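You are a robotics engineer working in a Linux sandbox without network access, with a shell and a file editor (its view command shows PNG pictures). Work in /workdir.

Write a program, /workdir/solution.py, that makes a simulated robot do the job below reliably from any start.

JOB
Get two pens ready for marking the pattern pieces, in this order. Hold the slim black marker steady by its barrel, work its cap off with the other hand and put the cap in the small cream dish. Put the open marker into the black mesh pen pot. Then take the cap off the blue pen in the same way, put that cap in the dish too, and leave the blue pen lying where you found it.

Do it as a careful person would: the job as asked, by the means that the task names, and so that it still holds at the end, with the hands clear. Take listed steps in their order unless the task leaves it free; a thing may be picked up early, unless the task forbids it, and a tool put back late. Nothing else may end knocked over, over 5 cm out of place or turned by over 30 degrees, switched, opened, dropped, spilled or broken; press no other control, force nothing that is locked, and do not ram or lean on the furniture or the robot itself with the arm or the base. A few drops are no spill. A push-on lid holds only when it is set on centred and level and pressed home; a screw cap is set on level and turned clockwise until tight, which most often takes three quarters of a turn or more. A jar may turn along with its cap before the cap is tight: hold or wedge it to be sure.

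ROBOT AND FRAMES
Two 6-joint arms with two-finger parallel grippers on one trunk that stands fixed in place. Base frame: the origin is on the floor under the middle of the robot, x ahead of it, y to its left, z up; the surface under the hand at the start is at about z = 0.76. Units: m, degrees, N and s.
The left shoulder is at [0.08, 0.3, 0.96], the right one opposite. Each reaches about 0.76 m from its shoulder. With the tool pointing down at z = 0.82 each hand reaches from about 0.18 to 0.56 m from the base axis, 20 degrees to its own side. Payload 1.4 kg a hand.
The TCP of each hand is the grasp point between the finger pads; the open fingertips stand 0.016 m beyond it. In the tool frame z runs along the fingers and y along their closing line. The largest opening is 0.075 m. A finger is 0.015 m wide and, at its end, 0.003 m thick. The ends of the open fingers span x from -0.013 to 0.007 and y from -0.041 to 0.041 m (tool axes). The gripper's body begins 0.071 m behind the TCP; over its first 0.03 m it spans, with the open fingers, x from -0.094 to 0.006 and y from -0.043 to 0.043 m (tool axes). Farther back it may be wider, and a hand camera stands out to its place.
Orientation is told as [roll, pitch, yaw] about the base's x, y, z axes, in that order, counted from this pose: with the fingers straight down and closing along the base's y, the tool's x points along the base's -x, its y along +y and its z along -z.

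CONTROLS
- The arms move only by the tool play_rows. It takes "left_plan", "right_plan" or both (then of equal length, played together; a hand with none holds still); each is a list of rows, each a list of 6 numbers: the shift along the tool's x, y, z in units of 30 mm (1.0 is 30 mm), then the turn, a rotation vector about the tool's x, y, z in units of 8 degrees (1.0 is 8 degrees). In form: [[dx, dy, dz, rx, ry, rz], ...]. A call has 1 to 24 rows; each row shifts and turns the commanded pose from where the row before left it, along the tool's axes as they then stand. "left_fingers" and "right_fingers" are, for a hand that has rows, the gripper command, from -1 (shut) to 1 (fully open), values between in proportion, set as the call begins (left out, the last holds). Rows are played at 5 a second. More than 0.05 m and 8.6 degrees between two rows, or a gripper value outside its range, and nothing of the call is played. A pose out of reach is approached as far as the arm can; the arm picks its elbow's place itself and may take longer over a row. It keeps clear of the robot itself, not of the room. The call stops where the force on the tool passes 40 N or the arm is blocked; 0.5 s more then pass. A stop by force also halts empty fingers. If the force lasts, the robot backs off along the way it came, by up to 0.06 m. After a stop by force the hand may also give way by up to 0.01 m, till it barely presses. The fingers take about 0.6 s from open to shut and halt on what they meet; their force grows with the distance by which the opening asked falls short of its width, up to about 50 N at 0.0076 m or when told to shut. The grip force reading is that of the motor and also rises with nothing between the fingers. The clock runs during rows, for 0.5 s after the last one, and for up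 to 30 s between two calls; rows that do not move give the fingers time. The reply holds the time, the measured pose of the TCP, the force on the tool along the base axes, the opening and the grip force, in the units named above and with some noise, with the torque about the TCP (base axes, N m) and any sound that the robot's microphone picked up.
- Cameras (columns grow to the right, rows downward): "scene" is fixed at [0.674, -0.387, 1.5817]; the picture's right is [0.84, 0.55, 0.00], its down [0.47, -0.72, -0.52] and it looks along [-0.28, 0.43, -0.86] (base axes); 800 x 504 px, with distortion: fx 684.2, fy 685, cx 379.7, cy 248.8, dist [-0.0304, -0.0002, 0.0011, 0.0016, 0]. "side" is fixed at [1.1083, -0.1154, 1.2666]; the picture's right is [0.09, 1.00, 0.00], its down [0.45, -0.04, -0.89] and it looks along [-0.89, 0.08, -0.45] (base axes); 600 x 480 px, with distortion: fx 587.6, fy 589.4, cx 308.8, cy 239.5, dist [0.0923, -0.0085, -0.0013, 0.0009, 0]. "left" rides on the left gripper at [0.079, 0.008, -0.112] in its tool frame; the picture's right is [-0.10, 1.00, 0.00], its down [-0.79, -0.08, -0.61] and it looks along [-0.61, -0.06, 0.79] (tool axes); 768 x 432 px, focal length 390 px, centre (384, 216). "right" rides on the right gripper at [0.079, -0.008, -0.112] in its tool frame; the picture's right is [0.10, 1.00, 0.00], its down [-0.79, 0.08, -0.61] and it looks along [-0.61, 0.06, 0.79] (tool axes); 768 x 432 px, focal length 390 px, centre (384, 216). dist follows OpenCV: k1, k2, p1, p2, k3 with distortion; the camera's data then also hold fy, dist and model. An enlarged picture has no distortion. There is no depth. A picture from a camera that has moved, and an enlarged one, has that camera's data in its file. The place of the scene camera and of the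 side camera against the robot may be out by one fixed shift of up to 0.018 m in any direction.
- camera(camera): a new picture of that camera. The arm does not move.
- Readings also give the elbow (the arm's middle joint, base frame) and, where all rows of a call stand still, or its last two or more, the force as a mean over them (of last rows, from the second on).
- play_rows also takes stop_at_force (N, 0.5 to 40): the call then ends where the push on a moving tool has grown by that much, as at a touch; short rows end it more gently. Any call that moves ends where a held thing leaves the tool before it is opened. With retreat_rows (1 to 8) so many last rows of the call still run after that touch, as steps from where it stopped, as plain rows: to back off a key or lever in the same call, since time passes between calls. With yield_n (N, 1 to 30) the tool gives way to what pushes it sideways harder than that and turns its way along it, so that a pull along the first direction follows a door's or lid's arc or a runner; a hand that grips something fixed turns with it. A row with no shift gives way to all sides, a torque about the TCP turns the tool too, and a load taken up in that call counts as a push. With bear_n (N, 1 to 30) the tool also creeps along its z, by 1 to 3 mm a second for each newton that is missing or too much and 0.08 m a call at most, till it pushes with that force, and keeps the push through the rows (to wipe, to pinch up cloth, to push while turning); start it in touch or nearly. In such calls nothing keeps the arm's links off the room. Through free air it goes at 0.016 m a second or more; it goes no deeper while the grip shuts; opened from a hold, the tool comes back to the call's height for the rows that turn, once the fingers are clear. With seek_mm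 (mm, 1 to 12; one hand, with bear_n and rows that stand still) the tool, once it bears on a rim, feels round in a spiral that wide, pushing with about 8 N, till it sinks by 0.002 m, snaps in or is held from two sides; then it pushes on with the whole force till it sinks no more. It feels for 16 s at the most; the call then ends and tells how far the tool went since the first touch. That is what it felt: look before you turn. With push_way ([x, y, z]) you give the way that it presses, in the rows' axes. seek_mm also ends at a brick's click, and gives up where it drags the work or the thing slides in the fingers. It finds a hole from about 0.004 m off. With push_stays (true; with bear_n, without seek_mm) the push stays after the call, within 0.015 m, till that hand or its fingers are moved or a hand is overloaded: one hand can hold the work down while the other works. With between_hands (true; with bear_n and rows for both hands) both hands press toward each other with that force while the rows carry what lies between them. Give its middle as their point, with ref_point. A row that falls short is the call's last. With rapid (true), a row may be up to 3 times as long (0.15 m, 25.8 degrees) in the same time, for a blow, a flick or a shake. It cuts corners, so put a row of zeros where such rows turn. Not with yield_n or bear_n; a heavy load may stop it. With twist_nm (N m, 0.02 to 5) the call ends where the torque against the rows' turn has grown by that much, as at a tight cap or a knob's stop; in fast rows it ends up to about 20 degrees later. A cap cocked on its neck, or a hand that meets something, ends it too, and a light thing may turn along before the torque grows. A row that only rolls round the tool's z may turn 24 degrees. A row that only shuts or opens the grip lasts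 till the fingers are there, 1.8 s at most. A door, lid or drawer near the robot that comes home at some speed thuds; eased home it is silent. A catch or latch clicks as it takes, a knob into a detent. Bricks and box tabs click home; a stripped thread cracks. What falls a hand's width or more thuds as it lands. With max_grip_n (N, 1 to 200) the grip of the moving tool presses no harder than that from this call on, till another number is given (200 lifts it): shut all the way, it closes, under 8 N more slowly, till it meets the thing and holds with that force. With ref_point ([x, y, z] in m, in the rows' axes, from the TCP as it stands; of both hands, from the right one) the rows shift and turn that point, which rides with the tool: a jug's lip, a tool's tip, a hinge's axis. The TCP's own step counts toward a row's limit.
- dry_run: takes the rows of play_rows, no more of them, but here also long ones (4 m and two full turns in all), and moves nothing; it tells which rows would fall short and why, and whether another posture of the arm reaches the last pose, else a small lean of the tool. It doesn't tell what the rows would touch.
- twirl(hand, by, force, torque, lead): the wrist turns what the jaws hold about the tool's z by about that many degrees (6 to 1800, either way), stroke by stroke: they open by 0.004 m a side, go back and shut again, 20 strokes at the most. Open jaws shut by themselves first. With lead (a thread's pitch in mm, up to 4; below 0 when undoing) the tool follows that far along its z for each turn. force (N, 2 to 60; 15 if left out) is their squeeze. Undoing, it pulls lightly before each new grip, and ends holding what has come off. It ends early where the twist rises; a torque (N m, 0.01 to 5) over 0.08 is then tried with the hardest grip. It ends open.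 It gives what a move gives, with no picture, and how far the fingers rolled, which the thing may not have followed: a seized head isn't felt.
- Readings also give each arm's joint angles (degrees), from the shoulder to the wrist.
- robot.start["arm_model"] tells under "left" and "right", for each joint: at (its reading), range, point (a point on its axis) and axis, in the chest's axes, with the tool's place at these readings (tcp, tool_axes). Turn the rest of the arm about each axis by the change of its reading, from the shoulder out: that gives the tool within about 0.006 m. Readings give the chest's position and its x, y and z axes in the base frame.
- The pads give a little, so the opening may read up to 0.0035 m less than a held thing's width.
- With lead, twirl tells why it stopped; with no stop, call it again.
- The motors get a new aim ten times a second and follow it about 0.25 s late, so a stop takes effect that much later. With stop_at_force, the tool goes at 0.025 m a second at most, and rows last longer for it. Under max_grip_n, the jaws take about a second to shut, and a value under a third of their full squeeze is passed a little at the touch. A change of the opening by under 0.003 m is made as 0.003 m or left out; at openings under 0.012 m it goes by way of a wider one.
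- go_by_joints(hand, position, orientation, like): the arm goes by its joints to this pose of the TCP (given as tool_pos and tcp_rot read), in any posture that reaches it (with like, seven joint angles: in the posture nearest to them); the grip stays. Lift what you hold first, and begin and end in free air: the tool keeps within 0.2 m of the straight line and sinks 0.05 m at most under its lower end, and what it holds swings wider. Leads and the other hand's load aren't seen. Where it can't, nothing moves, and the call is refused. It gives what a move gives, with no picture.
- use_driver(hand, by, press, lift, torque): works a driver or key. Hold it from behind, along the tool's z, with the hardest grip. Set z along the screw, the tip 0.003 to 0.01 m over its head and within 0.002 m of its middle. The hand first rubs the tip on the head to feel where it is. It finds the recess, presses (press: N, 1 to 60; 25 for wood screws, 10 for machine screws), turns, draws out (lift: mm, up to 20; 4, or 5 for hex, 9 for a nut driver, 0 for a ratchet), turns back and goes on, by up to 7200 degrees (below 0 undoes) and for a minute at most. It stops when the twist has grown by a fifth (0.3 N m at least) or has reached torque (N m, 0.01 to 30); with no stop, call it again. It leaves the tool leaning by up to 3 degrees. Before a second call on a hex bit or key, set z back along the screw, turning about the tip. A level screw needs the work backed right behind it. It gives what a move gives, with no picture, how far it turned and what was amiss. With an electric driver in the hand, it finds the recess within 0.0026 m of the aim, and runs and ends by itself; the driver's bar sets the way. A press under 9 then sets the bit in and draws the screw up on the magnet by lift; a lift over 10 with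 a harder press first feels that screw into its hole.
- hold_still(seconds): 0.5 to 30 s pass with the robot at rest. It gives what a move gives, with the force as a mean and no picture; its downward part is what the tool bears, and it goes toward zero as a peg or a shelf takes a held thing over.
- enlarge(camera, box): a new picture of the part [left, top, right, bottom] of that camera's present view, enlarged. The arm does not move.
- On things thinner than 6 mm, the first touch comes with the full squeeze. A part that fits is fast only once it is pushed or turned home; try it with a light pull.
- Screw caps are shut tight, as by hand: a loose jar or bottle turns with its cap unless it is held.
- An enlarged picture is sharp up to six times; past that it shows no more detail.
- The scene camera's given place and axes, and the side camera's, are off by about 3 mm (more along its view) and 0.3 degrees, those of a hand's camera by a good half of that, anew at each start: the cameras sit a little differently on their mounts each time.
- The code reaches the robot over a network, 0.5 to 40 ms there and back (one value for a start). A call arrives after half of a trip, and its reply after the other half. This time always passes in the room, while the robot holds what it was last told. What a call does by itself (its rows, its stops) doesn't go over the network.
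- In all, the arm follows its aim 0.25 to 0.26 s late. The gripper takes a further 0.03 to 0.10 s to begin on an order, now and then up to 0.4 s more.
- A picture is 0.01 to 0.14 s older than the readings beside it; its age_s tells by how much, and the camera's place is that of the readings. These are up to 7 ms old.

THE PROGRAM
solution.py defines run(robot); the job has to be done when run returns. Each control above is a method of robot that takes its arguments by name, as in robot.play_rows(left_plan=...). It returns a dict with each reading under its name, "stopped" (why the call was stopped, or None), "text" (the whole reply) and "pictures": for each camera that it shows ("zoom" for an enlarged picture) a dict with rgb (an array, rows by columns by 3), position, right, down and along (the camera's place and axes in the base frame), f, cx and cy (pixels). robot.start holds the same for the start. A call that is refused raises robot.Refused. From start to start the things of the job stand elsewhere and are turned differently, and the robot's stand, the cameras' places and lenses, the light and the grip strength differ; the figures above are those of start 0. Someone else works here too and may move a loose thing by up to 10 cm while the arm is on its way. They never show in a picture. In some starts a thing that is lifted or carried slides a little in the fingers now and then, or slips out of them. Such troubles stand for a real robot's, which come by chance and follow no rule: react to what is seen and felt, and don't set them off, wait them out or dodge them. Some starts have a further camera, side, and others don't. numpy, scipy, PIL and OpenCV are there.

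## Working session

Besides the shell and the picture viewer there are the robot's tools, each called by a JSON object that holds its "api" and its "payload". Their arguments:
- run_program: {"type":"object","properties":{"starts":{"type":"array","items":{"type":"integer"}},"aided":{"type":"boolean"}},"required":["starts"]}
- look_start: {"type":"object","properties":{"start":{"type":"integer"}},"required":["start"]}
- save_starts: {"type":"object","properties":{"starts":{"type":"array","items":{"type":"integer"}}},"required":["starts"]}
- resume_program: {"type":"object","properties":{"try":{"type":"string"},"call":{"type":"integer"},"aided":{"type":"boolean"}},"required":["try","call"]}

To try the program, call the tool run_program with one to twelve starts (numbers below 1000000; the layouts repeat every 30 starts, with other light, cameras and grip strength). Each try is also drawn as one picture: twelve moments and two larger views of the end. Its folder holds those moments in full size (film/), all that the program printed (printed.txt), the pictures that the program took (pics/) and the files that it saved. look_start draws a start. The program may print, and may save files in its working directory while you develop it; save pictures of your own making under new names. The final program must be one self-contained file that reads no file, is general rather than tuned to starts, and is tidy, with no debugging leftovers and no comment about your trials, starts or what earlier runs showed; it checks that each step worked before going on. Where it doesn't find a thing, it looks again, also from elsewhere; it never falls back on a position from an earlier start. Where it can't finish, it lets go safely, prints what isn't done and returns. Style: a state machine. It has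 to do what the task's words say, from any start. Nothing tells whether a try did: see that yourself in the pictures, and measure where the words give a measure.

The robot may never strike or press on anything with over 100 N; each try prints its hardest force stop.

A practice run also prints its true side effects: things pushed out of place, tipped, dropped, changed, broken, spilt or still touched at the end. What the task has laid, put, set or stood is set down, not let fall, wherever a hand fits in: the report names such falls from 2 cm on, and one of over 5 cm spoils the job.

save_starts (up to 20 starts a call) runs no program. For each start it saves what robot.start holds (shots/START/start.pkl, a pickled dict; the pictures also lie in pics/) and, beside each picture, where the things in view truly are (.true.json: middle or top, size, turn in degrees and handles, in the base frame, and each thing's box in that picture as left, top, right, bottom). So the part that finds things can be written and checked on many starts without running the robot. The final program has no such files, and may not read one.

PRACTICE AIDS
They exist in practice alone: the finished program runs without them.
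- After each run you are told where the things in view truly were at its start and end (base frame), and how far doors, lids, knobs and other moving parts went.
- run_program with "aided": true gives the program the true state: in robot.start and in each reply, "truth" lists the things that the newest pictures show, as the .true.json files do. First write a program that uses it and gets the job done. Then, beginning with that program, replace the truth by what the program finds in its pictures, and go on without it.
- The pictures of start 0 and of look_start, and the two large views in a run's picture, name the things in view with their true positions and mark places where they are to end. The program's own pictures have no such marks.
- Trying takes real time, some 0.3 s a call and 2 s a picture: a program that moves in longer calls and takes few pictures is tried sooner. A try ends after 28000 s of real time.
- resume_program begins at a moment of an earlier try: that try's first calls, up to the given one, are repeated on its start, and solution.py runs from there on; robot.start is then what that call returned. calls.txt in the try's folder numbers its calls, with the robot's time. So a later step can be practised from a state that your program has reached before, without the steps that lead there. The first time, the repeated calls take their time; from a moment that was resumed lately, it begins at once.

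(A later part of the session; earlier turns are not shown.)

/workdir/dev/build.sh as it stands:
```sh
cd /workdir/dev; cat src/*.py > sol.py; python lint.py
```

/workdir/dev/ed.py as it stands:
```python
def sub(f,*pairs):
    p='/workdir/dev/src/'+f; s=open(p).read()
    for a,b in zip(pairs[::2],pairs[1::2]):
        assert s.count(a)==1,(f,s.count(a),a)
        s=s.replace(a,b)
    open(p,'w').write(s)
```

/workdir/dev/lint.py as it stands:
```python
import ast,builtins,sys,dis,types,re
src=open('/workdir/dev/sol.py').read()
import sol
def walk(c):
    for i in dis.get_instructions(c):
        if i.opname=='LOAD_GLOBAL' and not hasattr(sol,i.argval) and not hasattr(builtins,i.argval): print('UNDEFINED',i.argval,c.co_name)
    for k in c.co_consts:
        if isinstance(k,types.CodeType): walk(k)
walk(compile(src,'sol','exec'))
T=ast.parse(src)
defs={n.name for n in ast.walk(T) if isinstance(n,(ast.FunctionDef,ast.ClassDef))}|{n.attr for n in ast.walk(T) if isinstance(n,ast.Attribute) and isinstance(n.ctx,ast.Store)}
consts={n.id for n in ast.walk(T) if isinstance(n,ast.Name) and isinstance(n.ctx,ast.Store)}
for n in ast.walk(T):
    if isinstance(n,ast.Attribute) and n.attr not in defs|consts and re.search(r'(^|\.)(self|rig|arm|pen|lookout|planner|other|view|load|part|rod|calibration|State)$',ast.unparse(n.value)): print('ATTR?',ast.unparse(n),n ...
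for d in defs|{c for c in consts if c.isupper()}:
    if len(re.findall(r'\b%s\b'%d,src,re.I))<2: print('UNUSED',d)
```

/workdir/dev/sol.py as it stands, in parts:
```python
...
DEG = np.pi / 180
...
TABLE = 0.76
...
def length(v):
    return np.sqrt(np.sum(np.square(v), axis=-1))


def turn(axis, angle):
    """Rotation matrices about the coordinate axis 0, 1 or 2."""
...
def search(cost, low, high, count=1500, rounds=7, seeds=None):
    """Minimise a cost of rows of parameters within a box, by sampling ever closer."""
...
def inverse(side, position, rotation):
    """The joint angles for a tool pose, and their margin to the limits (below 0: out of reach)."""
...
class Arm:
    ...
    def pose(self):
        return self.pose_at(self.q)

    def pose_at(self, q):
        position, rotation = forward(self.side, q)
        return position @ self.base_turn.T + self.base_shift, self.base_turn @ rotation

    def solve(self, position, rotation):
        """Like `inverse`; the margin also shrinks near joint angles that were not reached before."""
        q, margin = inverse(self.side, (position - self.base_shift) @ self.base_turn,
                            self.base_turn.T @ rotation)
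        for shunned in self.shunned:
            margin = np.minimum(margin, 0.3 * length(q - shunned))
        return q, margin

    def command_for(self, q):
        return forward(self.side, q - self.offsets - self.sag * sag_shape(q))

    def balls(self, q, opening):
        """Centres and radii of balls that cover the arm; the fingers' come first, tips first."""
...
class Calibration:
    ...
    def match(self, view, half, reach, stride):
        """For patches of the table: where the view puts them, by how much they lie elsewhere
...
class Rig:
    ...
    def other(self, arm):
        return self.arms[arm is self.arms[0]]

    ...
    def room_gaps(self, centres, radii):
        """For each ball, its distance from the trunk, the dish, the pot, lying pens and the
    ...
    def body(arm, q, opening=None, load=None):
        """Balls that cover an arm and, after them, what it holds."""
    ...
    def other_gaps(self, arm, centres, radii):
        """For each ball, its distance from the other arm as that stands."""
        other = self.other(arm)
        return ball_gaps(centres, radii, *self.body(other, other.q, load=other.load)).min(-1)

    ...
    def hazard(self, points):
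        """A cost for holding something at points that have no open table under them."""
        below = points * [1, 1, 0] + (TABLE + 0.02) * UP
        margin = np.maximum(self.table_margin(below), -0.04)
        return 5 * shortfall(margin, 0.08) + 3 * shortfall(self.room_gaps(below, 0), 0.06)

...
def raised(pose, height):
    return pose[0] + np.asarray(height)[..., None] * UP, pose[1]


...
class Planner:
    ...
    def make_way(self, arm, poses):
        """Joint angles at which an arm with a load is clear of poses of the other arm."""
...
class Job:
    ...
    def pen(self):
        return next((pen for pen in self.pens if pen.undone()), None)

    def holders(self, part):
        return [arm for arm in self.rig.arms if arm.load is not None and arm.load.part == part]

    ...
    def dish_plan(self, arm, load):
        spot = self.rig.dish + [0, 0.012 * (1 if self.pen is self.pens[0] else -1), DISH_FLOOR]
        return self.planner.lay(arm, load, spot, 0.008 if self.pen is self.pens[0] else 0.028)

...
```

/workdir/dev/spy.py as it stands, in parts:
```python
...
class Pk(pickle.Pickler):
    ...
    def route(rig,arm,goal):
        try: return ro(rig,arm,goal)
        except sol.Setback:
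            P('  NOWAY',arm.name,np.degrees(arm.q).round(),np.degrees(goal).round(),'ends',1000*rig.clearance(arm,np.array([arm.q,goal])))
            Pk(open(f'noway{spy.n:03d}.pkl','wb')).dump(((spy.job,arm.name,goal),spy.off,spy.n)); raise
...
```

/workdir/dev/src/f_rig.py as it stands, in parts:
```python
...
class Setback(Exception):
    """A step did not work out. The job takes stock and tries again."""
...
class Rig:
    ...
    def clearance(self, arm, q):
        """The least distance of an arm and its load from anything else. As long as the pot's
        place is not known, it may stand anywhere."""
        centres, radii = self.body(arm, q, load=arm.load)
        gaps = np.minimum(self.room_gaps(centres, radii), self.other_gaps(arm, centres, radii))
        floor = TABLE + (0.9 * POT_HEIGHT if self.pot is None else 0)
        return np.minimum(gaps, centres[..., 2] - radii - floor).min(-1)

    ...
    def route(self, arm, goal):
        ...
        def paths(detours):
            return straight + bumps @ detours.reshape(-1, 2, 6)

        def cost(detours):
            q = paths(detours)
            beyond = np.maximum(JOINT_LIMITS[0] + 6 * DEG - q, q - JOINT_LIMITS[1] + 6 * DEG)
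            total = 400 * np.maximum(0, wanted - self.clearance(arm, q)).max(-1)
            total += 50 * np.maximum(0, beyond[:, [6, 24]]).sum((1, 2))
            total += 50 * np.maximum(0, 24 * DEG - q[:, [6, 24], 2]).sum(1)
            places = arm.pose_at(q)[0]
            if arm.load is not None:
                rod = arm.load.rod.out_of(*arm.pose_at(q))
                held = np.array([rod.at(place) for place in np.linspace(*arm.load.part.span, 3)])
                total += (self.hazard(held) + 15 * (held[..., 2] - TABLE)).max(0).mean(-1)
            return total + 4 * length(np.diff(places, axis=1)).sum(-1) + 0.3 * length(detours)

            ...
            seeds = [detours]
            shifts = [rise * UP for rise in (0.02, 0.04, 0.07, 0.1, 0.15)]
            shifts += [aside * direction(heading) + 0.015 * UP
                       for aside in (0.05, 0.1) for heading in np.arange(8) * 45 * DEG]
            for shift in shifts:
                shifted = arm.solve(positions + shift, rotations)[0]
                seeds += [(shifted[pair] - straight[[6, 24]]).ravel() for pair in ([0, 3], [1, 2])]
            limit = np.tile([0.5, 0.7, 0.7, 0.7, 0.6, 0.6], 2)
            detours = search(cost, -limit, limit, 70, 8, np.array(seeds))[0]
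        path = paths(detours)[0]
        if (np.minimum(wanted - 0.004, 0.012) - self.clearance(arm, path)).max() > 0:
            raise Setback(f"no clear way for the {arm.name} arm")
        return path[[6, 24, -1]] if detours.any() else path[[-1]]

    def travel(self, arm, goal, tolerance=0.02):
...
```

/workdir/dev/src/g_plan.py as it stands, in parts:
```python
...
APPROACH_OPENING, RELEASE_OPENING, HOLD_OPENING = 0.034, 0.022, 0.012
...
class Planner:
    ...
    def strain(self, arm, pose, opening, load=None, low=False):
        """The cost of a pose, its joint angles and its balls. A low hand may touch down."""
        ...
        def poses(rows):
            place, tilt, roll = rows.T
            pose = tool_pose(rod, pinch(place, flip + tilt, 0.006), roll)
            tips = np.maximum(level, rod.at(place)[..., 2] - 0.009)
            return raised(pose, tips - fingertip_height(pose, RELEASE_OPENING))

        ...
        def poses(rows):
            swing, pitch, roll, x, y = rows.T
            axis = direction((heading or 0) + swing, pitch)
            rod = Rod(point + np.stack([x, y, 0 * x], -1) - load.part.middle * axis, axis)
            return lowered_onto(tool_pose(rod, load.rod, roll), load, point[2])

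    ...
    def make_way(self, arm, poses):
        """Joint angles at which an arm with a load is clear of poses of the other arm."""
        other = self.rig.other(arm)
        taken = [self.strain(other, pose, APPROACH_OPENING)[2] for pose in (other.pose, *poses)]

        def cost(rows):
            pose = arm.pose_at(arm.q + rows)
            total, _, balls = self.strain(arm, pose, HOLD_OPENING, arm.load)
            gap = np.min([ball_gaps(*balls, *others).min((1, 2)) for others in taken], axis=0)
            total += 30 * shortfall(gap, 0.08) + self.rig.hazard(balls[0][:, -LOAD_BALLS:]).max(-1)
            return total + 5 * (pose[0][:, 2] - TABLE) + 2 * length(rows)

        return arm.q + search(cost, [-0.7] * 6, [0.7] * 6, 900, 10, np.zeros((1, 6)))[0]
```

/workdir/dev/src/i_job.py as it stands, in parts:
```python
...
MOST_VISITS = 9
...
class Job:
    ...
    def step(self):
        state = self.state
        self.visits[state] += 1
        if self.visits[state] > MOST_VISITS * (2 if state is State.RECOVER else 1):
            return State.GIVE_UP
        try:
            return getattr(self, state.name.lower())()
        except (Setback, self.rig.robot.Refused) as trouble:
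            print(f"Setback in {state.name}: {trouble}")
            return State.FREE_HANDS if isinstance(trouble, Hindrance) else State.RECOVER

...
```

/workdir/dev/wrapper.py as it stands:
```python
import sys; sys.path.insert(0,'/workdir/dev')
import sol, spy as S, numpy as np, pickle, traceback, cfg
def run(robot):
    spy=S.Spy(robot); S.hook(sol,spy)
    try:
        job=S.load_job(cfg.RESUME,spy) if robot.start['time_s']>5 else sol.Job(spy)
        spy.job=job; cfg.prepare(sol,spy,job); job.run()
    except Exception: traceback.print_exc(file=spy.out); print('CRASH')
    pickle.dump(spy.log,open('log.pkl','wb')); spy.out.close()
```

```bash
cd /workdir/dev; cat > nw.py <<'EOF'
import sys,pickle,os,numpy as np,time
sys.path.insert(0,'/workdir/dev'); import sol
np.set_printoptions(precision=1,suppress=True,linewidth=220)
def load(f):
    class U(pickle.Unpickler):
        def persistent_load(s,p): return None if p=='robot' else np.load(os.path.dirname(f)+'/'+p)
    return U(open(f,'rb')).load()[0]
if __name__=='__main__':
    job,name,goal=load(sys.argv[1]); rig=job.rig; arm=[a for a in rig.arms if a.name==name][0]; o=rig.other(arm)
    print('other',np.degrees(o.q),1000*o.pose[0],o.load and o.load.part.name); print('from',1000*arm.pose[0],'to',1000*arm.pose_at(goal)[0], 'pot',1000*rig.pot)
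    q=arm.q+np.linspace(0,1,31)[:,None]*(goal-arm.q)
    c,r=rig.body(arm,q,load=arm.load)
    print('room',1000*rig.room_gaps(c,r).min(-1)); print(rig.room_gaps(c,r).argmin(-1))
    print('other',1000*rig.other_gaps(arm,c,r).min(-1)); print(rig.other_gaps(arm,c,r).argmin(-1))
    print('floor',1000*(c[...,2]-r-sol.TABLE).min(-1))
    ok=0;t=time.time()
    for i in range(10):
        try: rig.route(arm,goal); ok+=1
        except sol.Setback: pass
    print(ok,time.time()-t)
EOF
python3 nw.py ../runs/029_start56/noway213.pkl; python3 - <<'EOF'
import pickle,numpy as np
log=pickle.load(open('/workdir/runs/029_start56/log.pkl','rb'))
for n,name,k,r in log:
    if 210<=n<=242 and name in('play_rows','go_by_joints'): print(n,name,[a for a in k if 'plan' in a],r['left_tool_pos'],r['right_tool_pos'],r['left_elbow'],r['right_elbow'])
EOF
```

```text
other [ 54.6  25.   63.   23.8 -48.8  -7.2] [ 463.    46.6 1158.4] open blue pen
from [460.4 119.9 819.8] to [ 324.4 -128.   830.1] pot [530. -34. 760.]
room [ 53.2  53.2  53.1  53.1  53.   53.   50.5  34.2  19.4   6.7  -2.5  -7.   -6.4  -8.5  -9.7 -10.8  -5.8   4.2  17.8  33.5  31.6  25.3  17.5  12.6   8.9   6.1   4.5   9.9  20.8  32.5  44.2]
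[40 40 40 40 40 40 22 22 22 22 22 22 26 26 23 23 23 23 23 21  6 48 48 47  0  0 41 41 41 41 41]
other [141.6 135.4 126.9 117.8 109.  100.5  92.4  84.8  77.8  66.3  55.7  46.7  39.6  35.1  30.7  19.3   8.6  -1.3  -9.6 -15.7 -18.6 -17.6 -12.9  -5.4   4.   14.6  26.1  38.1  50.5  63.1  75.2]
[39 39 37 37 37 37 37 37 37 34 34 34 34 34 36 36 36 36 36 36 36 36 36 36 36 36 36 36 36 36 37]
floor [43.4 40.5 37.7 35.  32.4 29.8 27.  24.5 22.1 20.1 18.3 16.9 15.8 15.  14.6 14.5 14.9 15.5 16.6 18.  19.7 21.7 24.  26.7 29.5 32.7 36.  39.4 43.1 46.8 50.6]
7 10.443053245544434
210 play_rows ['right_plan', 'left_plan'] [0.4633, 0.1282, 0.8194] [0.37, 0.0226, 0.8419] [0.2831, 0.2721, 1.126] [0.1539, -0.0881, 1.1181]
213 play_rows ['right_plan'] [0.4639, 0.1294, 0.8182] [0.4625, 0.0572, 1.1649] [0.2831, 0.2721, 1.126] [0.1338, -0.19, 1.1989]
219 play_rows ['left_plan'] [0.3798, 0.1602, 0.8173] [0.463, 0.0569, 1.1652] [0.2111, 0.1949, 1.1669] [0.1338, -0.19, 1.1989]
220 play_rows ['left_plan'] [0.3227, -0.1175, 0.8334] [0.4632, 0.0569, 1.1651] [0.158, 0.076, 1.099] [0.1349, -0.19, 1.199]
225 play_rows ['left_plan'] [0.3251, -0.1403, 0.8203] [0.4635, 0.0568, 1.1652] [0.2099, 0.0809, 1.0569] [0.1349, -0.19, 1.199]
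226 play_rows ['left_plan'] [0.3289, -0.1411, 0.8098] [0.4635, 0.0567, 1.1653] [0.2169, 0.09, 1.0641] [0.1349, -0.19, 1.199]
227 go_by_joints [] [0.3279, -0.1409, 0.8101] [0.4635, 0.0567, 1.1653] [0.217, 0.09, 1.065] [0.1349, -0.19, 1.199]
233 play_rows ['right_plan'] [0.3278, -0.141, 0.8099] [0.4458, 0.0486, 1.2657] [0.2171, 0.0901, 1.0641] [0.121, -0.2051, 1.207]
234 play_rows ['left_plan'] [0.34, -0.1198, 0.8251] [0.4454, 0.0491, 1.2651] [0.1759, 0.0739, 1.082] [0.12, -0.206, 1.207]
235 play_rows ['left_plan'] [0.3237, -0.1167, 0.8335] [0.4453, 0.0491, 1.2651] [0.1579, 0.0749, 1.0971] [0.12, -0.206, 1.207]
236 play_rows ['left_plan'] [0.3244, -0.1192, 0.8383] [0.4453, 0.0491, 1.2651] [0.158, 0.0739, 1.0961] [0.12, -0.206, 1.207]
241 play_rows ['left_plan'] [0.336, -0.1341, 0.8276] [0.4451, 0.0491, 1.2652] [0.1641, 0.073, 1.0899] [0.12, -0.206, 1.207]
242 play_rows ['left_plan'] [0.3348, -0.1352, 0.793] [0.4451, 0.0491, 1.2653] [0.166, 0.0681, 1.0809] [0.12, -0.206, 1.207]
```

View /workdir/runs/029_start56/film.png

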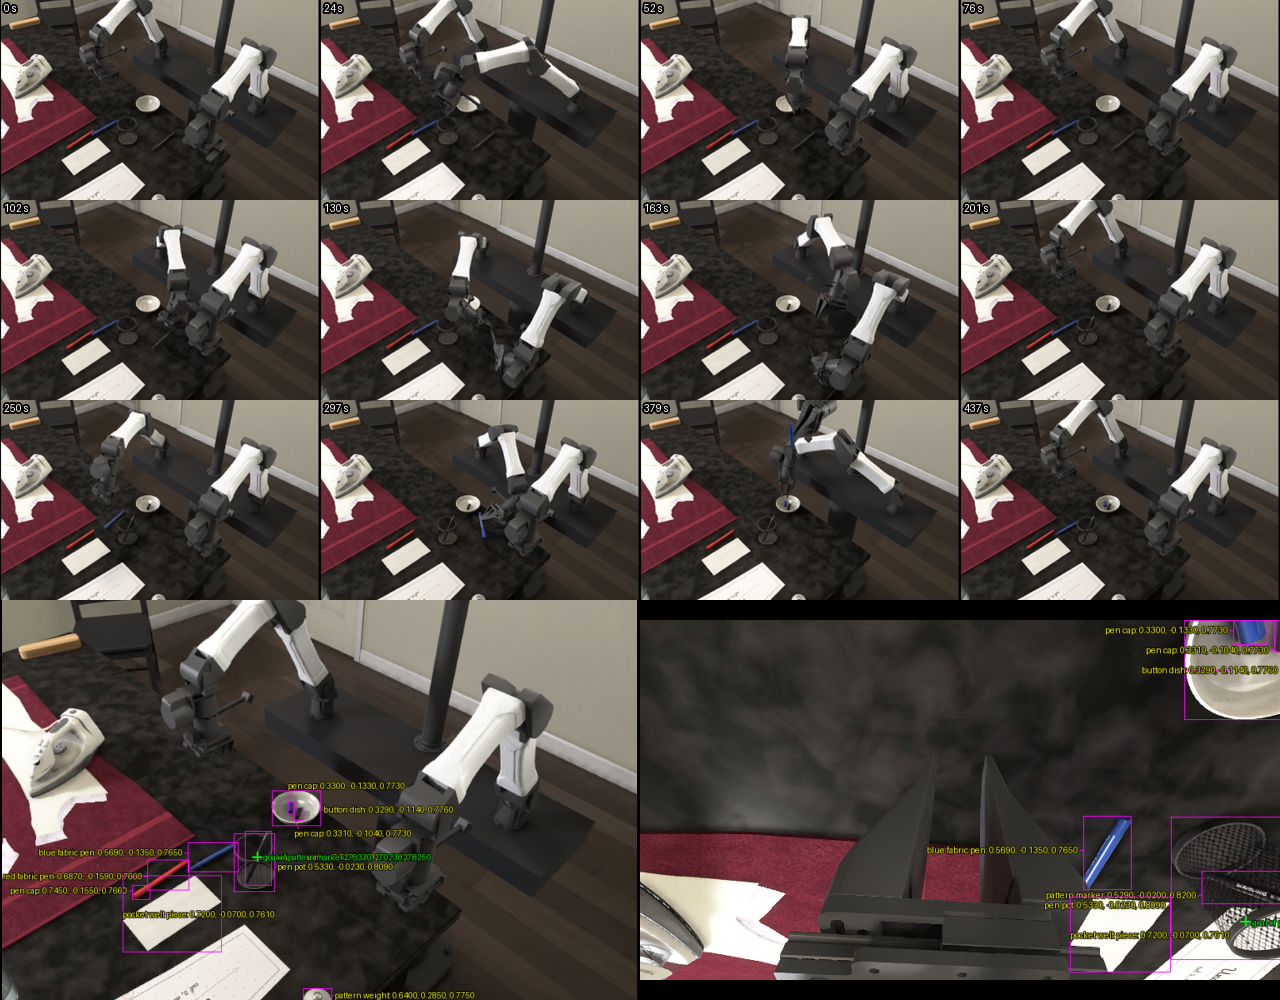

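```bash
cd /workdir/dev; cat > mw.py <<'EOF'
import glob,re,sys,time,copy
from nw import *
def place(arm,q):
    arm.command=arm.command_for(q); arm.read_pose=arm.command; arm.read_q=sol.inverse(arm.side,*arm.command)[0]
files=[]
for d in sorted(glob.glob('/workdir/runs/02[3-9]*/dbg.txt')+glob.glob('/workdir/runs/03*/dbg.txt')):
    prev=''
    for l in open(d):
        m=re.match(r'\[(\d+)\] == (\w+)',l)
        if m:
            if m[2]=='DISH_CAP' and prev=='PULL_CAP': files.append(os.path.dirname(d)+'/job%03d.pkl'%int(m[1]))
            prev=m[2]
files=[f for f in files if os.path.exists(f)]
k=int(sys.argv[1])
for f in files[k::2]:
    try: job=load(f)
    except Exception as e: print(f,'ERR',e); continue
    rig=job.rig
    for a in rig.arms: a.__dict__.setdefault('shunned',[])
    arm,=job.holders(job.pen.cap); o=rig.other(arm)
    cost,pose=job.dish_plan(arm,arm.load); t=time.process_time()
    g=job.planner.make_way(o,(pose,sol.raised(pose,.05))); t=time.process_time()-t
    d=np.degrees(g-o.q); p0=o.pose[0]; msg=''
    try: w=rig.route(o,g); top=max(o.pose_at(w)[0][:,2])
    except sol.Setback: msg+=' NOWAY-other'; top=0
    place(o,g)
    try: w=rig.route(arm,arm.solve(*sol.raised(pose,.045))[0]); top2=max(arm.pose_at(w)[0][:,2])
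    except sol.Setback: msg+=' NOWAY-arm'; top2=0
    hz=rig.hazard(rig.body(o,g,load=o.load)[0][-8:]).max()
    print(f[14:-4],o.name[0],d.round(),(1000*o.pose_at(g)[0]).round(),'hz %.1f tops %.0f %.0f t %.1f'%(hz,1000*top-760,1000*top2-760,t),msg,flush=True)
EOF
(python3 mw.py 0 > mw0.txt & python3 mw.py 1 > mw1.txt; wait); cat mw0.txt mw1.txt | sort > mw_old.txt; wc -l mw_old.txt; cat mw_old.txt | tr -s ' '
```

```text
28 mw_old.txt
023_start23/job090 r [-7. 0. -1. -0. -2. 0.] [ 482. -225. 816.] hz 0.0 tops 56 89 t 0.3 
023_start23/job185 l [ 31. 7. -15. -11. 8. 17.] [571. 155. 816.] hz 0.0 tops 85 79 t 0.4 
026_start53/job099 r [-9. -6. 4. -0. -6. 4.] [ 482. -240. 828.] hz 0.0 tops 68 87 t 0.3 
026_start53/job203 r [-11. -2. 0. 3. -3. 1.] [ 479. -212. 819.] hz 0.0 tops 61 86 t 0.3 
026_start65/job101 r [-14. -20. 5. -0. 5. -1.] [ 393. -347. 937.] hz 0.0 tops 178 89 t 0.2 
026_start65/job222 r [-11. -11. -7. -1. -16. 9.] [ 308. -336. 875.] hz 0.0 tops 125 94 t 0.2 
026_start67/job083 r [-31. -16. 27. 0. -26. -3.] [ 412. -332. 842.] hz 0.2 tops 173 93 t 0.3 
026_start67/job239 r [-6. -0. -2. -1. -6. -0.] [ 372. -241. 814.] hz 0.0 tops 55 81 t 0.3 
026_start68/job096 r [-14. -11. -5. -2. -4. -3.] [ 535. -343. 935.] hz 0.0 tops 175 87 t 0.2 
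026_start68/job202 r [-13. -1. -2. -6. 5. -0.] [ 395. -246. 824.] hz 0.0 tops 64 88 t 0.3 
026_start69/job107 r [-10. -11. -2. -1. 2. -3.] [ 485. -274. 898.] hz 0.0 tops 138 105 t 0.2 
026_start69/job239 r [-11. 2. 7. 1. -7. 4.] [ 286. -190. 849.] hz 0.0 tops 110 87 t 0.3 
026_start70/job095 l [ 7. -2. 4. 0. 3. -9.] [357. 266. 804.] hz 0.6 tops 44 89 t 0.2 
026_start70/job207 r [-10. -24. -21. -3. 16. -16.] [ 435. 105. 1159.] hz 0.0 tops 399 79 t 0.3 
027_start53/job100 r [ -9. -10. -2. 1. -7. -4.] [ 499. -285. 880.] hz 0.0 tops 120 85 t 0.2 
027_start53/job204 l [ 37. -1. -3. -24. 7. 21.] [576. 174. 816.] hz 0.1 tops 147 78 t 0.3 
027_start69/job098 r [-14. 14. -16. -14. -11. -18.] [ 666. -139. 840.] hz 0.0 tops 201 98 t 0.2 
027_start69/job236 l [ 6. -34. -17. 1. -3. -3.] [ 389. -70. 1228.] hz 0.0 tops 468 83 t 0.3 
027_start71/job101 r [-14. -13. -5. -3. -1. -2.] [ 480. -342. 932.] hz 0.0 tops 172 87 t 0.3 
027_start71/job257 l [ 40. 7. -8. -16. 1. 11.] [548. 123. 820.] hz 0.1 tops 226 83 t 0.3 
029_start26/job081 l [ 9. -0. -0. -7. 3. -1.] [516. 156. 813.] hz 0.0 tops 53 89 t 0.2 
029_start26/job180 r [-40. -28. 22. -5. -8. -11.] [ 434. -246. 924.] hz 0.0 tops 164 96 t 0.2 
029_start27/job110 r [-6. 1. -2. 1. -0. -1.] [ 500. -218. 820.] hz 0.0 tops 60 90 t 0.2 
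029_start27/job241 l [ 26. 5. -10. -14. 16. 5.] [595. 183. 820.] hz 0.0 tops 129 89 t 0.2 
029_start56/job084 l [ 1. -3. -8. -2. 5. 12.] [506. 226. 841.] hz 0.0 tops 81 89 t 0.2 
029_start56/job210 r [-30. -30. -17. -6. 12. 4.] [ 540. -126. 1135.] hz 0.0 tops 375 94 t 0.2 
029_start57/job109 r [-5. -3. 3. 2. -6. -4.] [ 440. -245. 826.] hz 0.0 tops 66 95 t 0.2 
029_start57/job205 r [ 2. -9. 3. -6. -16. 12.] [ 515. -207. 844.] hz 0.0 tops 84 118 t 0.2 
```

```bash
cd /workdir/dev; cat > e1.py <<'EOF'
from ed import sub
sub('src/g_plan.py',
'''        """Joint angles at which an arm with a load is clear of poses of the other arm."""
        other = self.rig.other(arm)
        taken = [self.strain(other, pose, APPROACH_OPENING)[2] for pose in (other.pose, *poses)]
''',
'''        """Joint angles at which an arm holds its load low, clear of the other arm's way to poses."""
        other = self.rig.other(arm)
        goals = [other.solve(*pose)[0] for pose in poses]
        taken = [other.balls(q, APPROACH_OPENING) for q in (*np.linspace(other.q, goals[-1], 5), *goals[:-1])]
''',
'''            return total + 5 * (pose[0][:, 2] - TABLE) + 2 * length(rows)

        return arm.q + search(cost, [-0.7] * 6, [0.7] * 6, 900, 10, np.zeros((1, 6)))[0]
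''',
'''            return total + 15 * (pose[0][:, 2] - TABLE) + 2 * length(rows)

        position, rotation = arm.pose
        shifts = [[x, arm.side * y, z] for x in (-0.1, 0, 0.1) for y in np.arange(0, 0.45, 0.04) for z in (0, 0.04)]
        seeds = [arm.solve(position + shifts, turn(2, arm.side * swing) @ rotation)[0] - arm.q
                 for swing in DEG * np.arange(0, 90, 20)]
        limit = np.array([1.6, 0.7, 0.9, 0.7, 0.7, 0.7])
        return arm.q + search(cost, -limit, limit, 900, 12, np.clip(np.vstack(seeds), -limit, limit))[0]
''')
EOF
python3 e1.py && sh build.sh; (python3 mw.py 0 > mw0.txt & python3 mw.py 1 > mw1.txt; wait); cat mw0.txt mw1.txt | sort | tr -s ' '
```

```text
023_start23/job090 r [-7. 0. -1. -0. -2. 0.] [ 482. -225. 816.] hz 0.0 tops 56 89 t 0.3 
023_start23/job185 l [ 31. 7. -15. -11. 8. 17.] [571. 155. 816.] hz 0.0 tops 85 79 t 0.3 
026_start53/job099 r [-9. -6. 4. -0. -6. 4.] [ 482. -240. 828.] hz 0.0 tops 68 87 t 0.2 
026_start53/job203 r [-11. -2. 0. 3. -3. 1.] [ 479. -212. 819.] hz 0.0 tops 61 86 t 0.3 
026_start65/job101 r [-14. -20. 5. -0. 5. -1.] [ 393. -347. 937.] hz 0.0 tops 178 89 t 0.2 
026_start65/job222 r [-11. -11. -7. -1. -16. 9.] [ 308. -336. 875.] hz 0.0 tops 125 94 t 0.3 
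026_start67/job083 r [-31. -16. 27. 0. -26. -3.] [ 412. -332. 842.] hz 0.2 tops 173 93 t 0.2 
026_start67/job239 r [-6. -0. -2. -1. -6. -0.] [ 372. -241. 814.] hz 0.0 tops 55 81 t 0.3 
026_start68/job096 r [-14. -11. -5. -2. -4. -3.] [ 535. -343. 935.] hz 0.0 tops 175 87 t 0.5 
026_start68/job202 r [-13. -1. -2. -6. 5. -0.] [ 395. -246. 824.] hz 0.0 tops 64 88 t 0.2 
026_start69/job107 r [-10. -11. -2. -1. 2. -3.] [ 485. -274. 898.] hz 0.0 tops 138 105 t 0.3 
026_start69/job239 r [-11. 2. 7. 1. -7. 4.] [ 286. -190. 849.] hz 0.0 tops 110 87 t 0.2 
026_start70/job095 l [ 7. -2. 4. 0. 3. -9.] [357. 266. 804.] hz 0.6 tops 44 89 t 0.2 
026_start70/job207 r [-10. -24. -21. -3. 16. -16.] [ 435. 105. 1159.] hz 0.0 tops 399 79 t 0.2 
027_start53/job100 r [ -9. -10. -2. 1. -7. -4.] [ 499. -285. 880.] hz 0.0 tops 120 85 t 0.2 
027_start53/job204 l [ 37. -1. -3. -24. 7. 21.] [576. 174. 816.] hz 0.1 tops 147 78 t 0.2 
027_start69/job098 r [-14. 14. -16. -14. -11. -18.] [ 666. -139. 840.] hz 0.0 tops 201 98 t 0.2 
027_start69/job236 l [ 6. -34. -17. 1. -3. -3.] [ 389. -70. 1228.] hz 0.0 tops 468 83 t 0.3 
027_start71/job101 r [-14. -13. -5. -3. -1. -2.] [ 480. -342. 932.] hz 0.0 tops 172 87 t 0.2 
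027_start71/job257 l [ 40. 7. -8. -16. 1. 11.] [548. 123. 820.] hz 0.1 tops 226 83 t 0.2 
029_start26/job081 l [ 9. -0. -0. -7. 3. -1.] [516. 156. 813.] hz 0.0 tops 53 89 t 0.2 
029_start26/job180 r [-40. -28. 22. -5. -8. -11.] [ 434. -246. 924.] hz 0.0 tops 164 96 t 0.3 
029_start27/job110 r [-6. 1. -2. 1. -0. -1.] [ 500. -218. 820.] hz 0.0 tops 60 90 t 0.2 
029_start27/job241 l [ 26. 5. -10. -14. 16. 5.] [595. 183. 820.] hz 0.0 tops 129 89 t 0.3 
029_start56/job084 l [ 1. -3. -8. -2. 5. 12.] [506. 226. 841.] hz 0.0 tops 81 89 t 0.2 
029_start56/job210 r [-30. -30. -17. -6. 12. 4.] [ 540. -126. 1135.] hz 0.0 tops 375 94 t 0.3 
029_start57/job109 r [-5. -3. 3. 2. -6. -4.] [ 440. -245. 826.] hz 0.0 tops 66 95 t 0.2 
029_start57/job205 r [ 2. -9. 3. -6. -16. 12.] [ 515. -207. 844.] hz 0.0 tops 84 118 t 0.3 Traceback (most recent call last):
  File "/workdir/dev/e1.py", line 2, in <module>
    sub('src/g_plan.py',
    ~~~^^^^^^^^^^^^^^^^^
    '''        """Joint angles at which an arm with a load is clear of poses of the other arm."""
    ^^^^^^^^^^^^^^^^^^^^^^^^^^^^^^^^^^^^^^^^^^^^^^^^^^^^^^^^^^^^^^^^^^^^^^^^^^^^^^^^^^^^^^^^^^^^^
    ...<19 lines>...
            return arm.q + search(cost, -limit, limit, 900, 12, np.clip(np.vstack(seeds), -limit, limit))[0]
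            ^^^^^^^^^^^^^^^^^^^^^^^^^^^^^^^^^^^^^^^^^^^^^^^^^^^^^^^^^^^^^^^^^^^^^^^^^^^^^^^^^^^^^^^^^^^^^^^^
    ''')
    ^^^^
  File "/workdir/dev/ed.py", line 2, in sub
    p='/workdir/dev/src/'+f; s=open(p).read()
                               ~~~~^^^
FileNotFoundError: [Errno 2] No such file or directory: '/workdir/dev/src/src/g_plan.py'
```

```bash
cd /workdir/dev; sed -i "s#'src/g_plan.py'#'g_plan.py'#" e1.py; python3 e1.py && sh build.sh && (python3 mw.py 0 > mw0.txt & python3 mw.py 1 > mw1.txt; wait) && cat mw0.txt mw1.txt | sort | tr -s ' '
```

```text
023_start23/job090 r [-8. 1. -1. 2. -1. -2.] [ 469. -228. 810.] hz 0.0 tops 52 89 t 0.6 
023_start23/job185 l [ 32. 4. -6. -23. 7. 8.] [570. 155. 813.] hz 0.0 tops 90 79 t 0.6 
026_start53/job099 r [-9. -4. 2. -5. -7. 2.] [ 505. -247. 821.] hz 0.0 tops 61 89 t 0.5 
026_start53/job203 r [-12. -8. 11. -1. -4. -6.] [ 453. -217. 822.] hz 0.0 tops 62 90 t 0.5 
026_start65/job101 r [-15. -16. -1. 1. 3. 15.] [ 422. -364. 939.] hz 0.1 tops 179 89 t 0.4 
026_start65/job222 r [ -9. -6. -5. 3. -21. 13.] [ 266. -334. 860.] hz 0.0 tops 100 101 t 0.5 
026_start67/job083 r [-31. -15. 27. -1. -26. -4.] [ 411. -332. 840.] hz 0.2 tops 178 88 t 0.6 
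026_start67/job239 r [-7. 1. -1. -2. -3. -1.] [ 368. -241. 810.] hz 0.0 tops 51 81 t 0.6 
026_start68/job096 r [-12. -14. -1. -2. -13. -3.] [ 520. -345. 919.] hz 0.0 tops 159 88 t 0.6 
026_start68/job202 r [ -9. 5. -10. -2. -2. 10.] [ 401. -241. 813.] hz 0.0 tops 67 93 t 0.5 
026_start69/job107 r [ -7. -13. 4. -6. -16. 5.] [ 470. -287. 847.] hz 0.0 tops 87 89 t 0.5 
026_start69/job239 r [-14. 4. 11. -4. -5. 1.] [ 285. -203. 830.] hz 0.0 tops 76 85 t 0.5 
026_start70/job095 l [ 5. -3. 8. -6. 6. -11.] [356. 265. 805.] hz 0.6 tops 64 89 t 0.5 
026_start70/job207 r [-74. -23. 18. 17. 40. 13.] [ 408. -374. 862.] hz 0.1 tops 102 120 t 0.5 
027_start53/job100 r [ -7. -12. 3. -1. -19. -4.] [ 476. -299. 848.] hz 0.0 tops 88 90 t 0.5 
027_start53/job204 l [ 38. -8. 10. -35. 2. 34.] [573. 182. 828.] hz 0.2 tops 99 80 t 0.5 
027_start69/job098 r [-15. 14. -16. -5. -4. 1.] [ 653. -127. 824.] hz 0.0 tops 163 96 t 0.5 
027_start69/job236 l [ 58. 4. -16. -1. -33. -1.] [645. 266. 822.] hz 0.1 tops 90 84 t 0.5 
027_start71/job101 r [ -8. -8. 9. -15. 0. -5.] [ 447. -291. 846.] hz 0.0 tops 88 88 t 0.6 
027_start71/job257 l [ 34. -2. -6. -11. 25. 18.] [546. 122. 827.] hz 0.1 tops 175 84 t 0.6 
029_start26/job081 l [ 8. -0. -1. -4. 4. 5.] [507. 151. 809.] hz 0.0 tops 54 90 t 0.5 
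029_start26/job180 r [-52. -13. 23. -18. -9. 2.] [ 454. -330. 821.] hz 0.0 tops 173 101 t 0.4 
029_start27/job110 r [-7. 2. 1. 3. 0. 0.] [ 484. -220. 810.] hz 0.0 tops 60 89 t 0.5 
029_start27/job241 l [ 25. 5. -5. -26. 12. 15.] [605. 173. 808.] hz 0.0 tops 99 97 t 0.6 
029_start56/job084 l [ 3. -1. -3. -11. 11. -25.] [521. 236. 809.] hz 0.4 tops 55 88 t 0.5 
029_start56/job210 r [-64. -26. 1. 9. 40. 1.] [ 497. -371. 936.] hz 0.1 tops 176 89 t 0.5 
029_start57/job109 r [-6. 2. 5. 9. -1. -8.] [ 391. -231. 805.] hz 0.0 tops 49 96 t 0.5 
029_start57/job205 r [ -5. -2. 6. -11. 1. 30.] [ 519. -227. 813.] hz 0.3 tops 65 90 t 0.6 
```

```bash
cd /workdir/dev; cat > e1.py <<'EOF'
from ed import sub
sub('f_rig.py',
'''        def cost(detours):
            q = paths(detours)
''',
'''        def is_clear(detours):
            return np.all(self.clearance(arm, paths(detours)) >= np.minimum(wanted - 0.004, 0.012))

        def cost(detours):
            q = paths(detours)
''',
'''            detours = search(cost, -limit, limit, 70, 8, np.array(seeds))[0]
        path = paths(detours)[0]
        if (np.minimum(wanted - 0.004, 0.012) - self.clearance(arm, path)).max() > 0:
            raise Setback(f"no clear way for the {arm.name} arm")
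        return path[[6, 24, -1]] if detours.any() else path[[-1]]
''',
'''            for count in (70, 150, 300):
                detours = search(cost, -limit, limit, count, 8, np.array(seeds + [detours]))[0]
                if is_clear(detours):
                    break
            else:
                raise Setback(f"no clear way for the {arm.name} arm")
        return paths(detours)[0, [6, 24, -1] if detours.any() else [-1]]
''')
sub('i_job.py',
'''        self.visits[state] += 1
        if self.visits[state] > MOST_VISITS''',
'''        self.visits[state, self.pen] += 1
        if self.visits[state, self.pen] > MOST_VISITS''')
EOF
python3 e1.py && sh build.sh && python3 nw.py ../runs/029_start56/noway213.pkl | tail -1; cat sm.py; cp wrapper.py ../solution.py; du -sh ../runs; df -h /workdir | tail -1
```

```text
10 59.377378940582275
import sys,glob,re
for n in range(int(sys.argv[1]),int(sys.argv[-1])+1):
  for d in glob.glob('/workdir/runs/%03d_*'%n):
    print('#####',d.split('/')[-1]); st=''; out=[]; crash=False
    for l in open(d+'/dbg.txt'):
        l=re.sub(r' +',' ',l.rstrip()); f=[float(x) for x in re.findall(r'-?\d+\.?\d*',l)][1:]
        if 'Traceback' in l: crash=True
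        if '] == ' in l: st=l.split()[2]; continue
        l=l.replace('File "/workdir/dev/','')
        k=l.split()[1] if len(l.split())>1 else ''
        show=crash and ('sol.py' in l or 'Error' in l) or k in('MOVED','STOP','REFUSED','PRINT','grip','learn','unsettled') or k=='HEARD' and 'pop' not in l
        if k=='held': show=('None' not in l and (abs(f[0])>5 or abs(f[1])>3)) or (len(f)>=3 and max(map(abs,f[-3:]))>5)
        if k=='find': show=f[0]<1.12 or (len(f)>3 and st!='SURVEY' and max(map(abs,f[1:]))>5)
        if k=='again': show='None' in l or max(map(abs,f))>5
        if k=='shut': show=max(map(abs,f[2:]))>3.5 or (st.startswith('FETCH') and not -.5<f[1]<2.6) or f[0]<.008
        if k in('meet','dish_plan','goal_plan'): show=f[0]>8
        if k=='in': show=f[0]<13 if 'pot' in l else 'None' in l or max(map(abs,f))>30
        if k=='let': show=min(f)>(24 if 'cap' in l else 12)
        if show: print(' ',st[:10],l[:170])
23G	../runs
/dev/vda        252G   25G   57G  30% /
```

```bash
cd /workdir/dev; cat src/h_look.py
```

```text
# ---------------------------------------------------------------------------- keeping track

WORK_AREA, WORK_HALF = np.array([0.53, 0.0, TABLE]), 0.36
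NEARBY = 0.13
LIKELY = 0.9


class Lookout:
    """Finds the things and follows them when they move."""

    def __init__(self, rig):
        self.rig = rig

    def views_in_turn(self, guess):
        """Ever more laborious views, each with the middle and half width of a square to search."""
        rig = self.rig
        free = [arm for arm in rig.arms if arm.load is None]
        middle, half = (WORK_AREA, 0.25) if guess is None else (guess, NEARBY)
        yield rig.scene_close_up(rig.on_surface(middle), half + 0.05), middle, half
        for arm in free:
            rig.park(arm)
        yield rig.overview(), WORK_AREA, WORK_HALF
        places = [WORK_AREA + [x, y, 0] for y in (0, -0.22, 0.22) for x in (-0.1, 0.12)]
        if guess is not None:
            places = [guess] + sorted(places, key=lambda place: length(place - guess))
        for place in places if free else []:
            arm = max(free, key=lambda hand: hand.side * place[1])
            if len(free) == 2:
                rig.park(rig.other(arm))
            rig.travel(arm, rig.viewpoint(arm, rig.on_surface(place), 0.3))
            yield rig.hand_view(arm), place, 0.18
            yield rig.scene_close_up(rig.on_surface(place), 0.22), place, 0.18

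    def seek(self, name, find, guess):
        """Look until `find` is sure of a thing; after the last view, a likely find will do."""
        best, most = None, LIKELY
        for view, middle, half in self.views_in_turn(guess):
            found, sureness = find(view, middle, half)
            if sureness > most:
                best, most = found, sureness
            if most > 1:
                break
        if best is None:
            raise Hindrance(f"the {name} is nowhere to be seen")
        return best

    def seek_vessels(self):
        self.rig.pot = self.seek("pot", find_pot, self.rig.pot)
        self.rig.dish = self.seek("dish", find_dish, self.rig.dish)

    def without_others(self, view, part):
        """A view in which the known things that could be taken for a part are hidden."""
        rig, view = self.rig, view.duplicate()
        rods = [(arm.load.part, arm.load.rod.out_of(*arm.pose)) for arm in rig.arms if arm.load]
        rods += [(other, rod) for other, rod in rig.lying.items()
                 if other != part and other.colour == part.colour]
        for other, rod in rods:
            view.hide_balls(rod.at(np.linspace(*other.span, 15)), [0.012] * 15)
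        if part.colour == "black" and rig.pot is not None:
            top = (0.06, 0.125) if rig.pot_filled else (POT_RADIUS, POT_HEIGHT)
            view.hide_hull(np.vstack([ring_points(rig.pot, POT_RADIUS, 0), ring_points(rig.pot, *top)]))
        return view

    def find_lying(self, part, view, middle, half):
        """The pose of a lying part within a square, and a score that is above 1 if it is sure."""
        rig, view, needed = self.rig, self.without_others(view, part), LYING_SCORE[part.colour]
        best, rod = 0, None
        for place, heading in pen_candidates(view, part, middle, half, 4):
            if rig.calibration is not None and rig.table_margin(place) < -0.01:
                continue
            fits = [fit_lying(view, part, rig.on_surface(place), heading)]
            higher = view.ground(view.project(place), TABLE + DISH_HEIGHT)
            if part in rig.fallen and part.span[0] == REAR and length(higher - rig.dish) < 0.12:
                fits.append(fit_lying(view, part, rig.on_surface(higher), heading, rig.dish))
            best, rod = max([(best, rod)] + fits, key=lambda fit: fit[0])
            if best > 1.25 * needed:
                break
        return rod, best / needed

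    def find_again(self, part, rod, views):
        """A lying part's pose, at or near a former one, by the first view that shows it; or None."""
        middle = self.rig.on_surface(rod.at(part.middle))
        dish = self.rig.dish if is_propped(rod) else None
        for view in views:
            if view.share_seen(rod.at(np.linspace(*part.span, 20))) > 0.5:
                score, fitted = fit_lying(view, part, middle, rod.heading, dish, trust=0.1)
                if score > 0.8 * LYING_SCORE[part.colour]:
                    return fitted
        for view in views:
            fitted, sureness = self.find_lying(part, view, middle, NEARBY)
            if sureness > 1:
                return fitted
        return None

    def cap_in_dish(self, cap, *views):
        """A cap's pose in the dish, by the first view that shows it there; or None."""
        found = (find_in_dish(self.without_others(view, cap), self.rig.dish, cap) for view in views)
        return next(filter(None, found), None)

    def follow_vessel(self, name, find, place, rim, views):
        found, sureness = max((find(view, place, NEARBY) for view in views), key=lambda pair: pair[1])
        if sureness > 1:
            return found
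        if length(found - place) > 0.008 and max(view.share_seen(ring_points(place, *rim)) for view in views) > 0.9:
            raise Setback(f"the {name} is no longer where it was")
        return place

    def look(self, point, *hands):
        """Views of a point by some hands and the scene camera. Also brings the places of the
        dish and the pot up to date."""
        rig = self.rig
        views = [rig.hand_view(arm) for arm in hands] + [rig.scene_close_up(point, 0.17)]
        wide = [rig.scene_close_up((rig.dish + rig.pot) / 2, length(rig.dish - rig.pot) / 2 + 0.16)]
        rig.check_loads()
        rig.dish = self.follow_vessel("dish", find_dish, rig.dish, (DISH_RADIUS, DISH_HEIGHT), views + wide)
        rig.pot = self.follow_vessel("pot", find_pot, rig.pot, (POT_RADIUS, POT_HEIGHT), views + wide)
        return views

    def follow_neighbours(self, point, views):
        for part, rod in self.rig.lying.items():
            if segment_distance(point, *rod.at(part.span)) < 0.2:
                self.rig.lying[part] = self.find_again(part, rod, views) or rod

    @staticmethod
    def measure_load(arm, views):
        """Bring a held part's pose in the fingers up to date. Tells whether it could be seen."""
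        seen = fit_held(views, arm.load, arm.pose)
        arm.load = seen or arm.load
        return seen is not None

    def inspect_load(self, arm):
        """Let the free hand look at a held pen from the side, if need be from several places."""
        rig, load, (position, rotation) = self.rig, arm.load, arm.pose
        point = position + rotation @ load.rod.at(0.3 * load.place + 0.7 * load.free_end)
        other = rig.other(arm)
        for distance, wrist in ((0.28, None), (0.2, (0, 60 * DEG)), (0.24, (0, -60 * DEG))):
            rig.travel(other, rig.viewpoint(other, point, distance, wrist, rotation[:, 1]))
            views = self.look(point, other)
            if self.measure_load(arm, views):
                break
        return views
```

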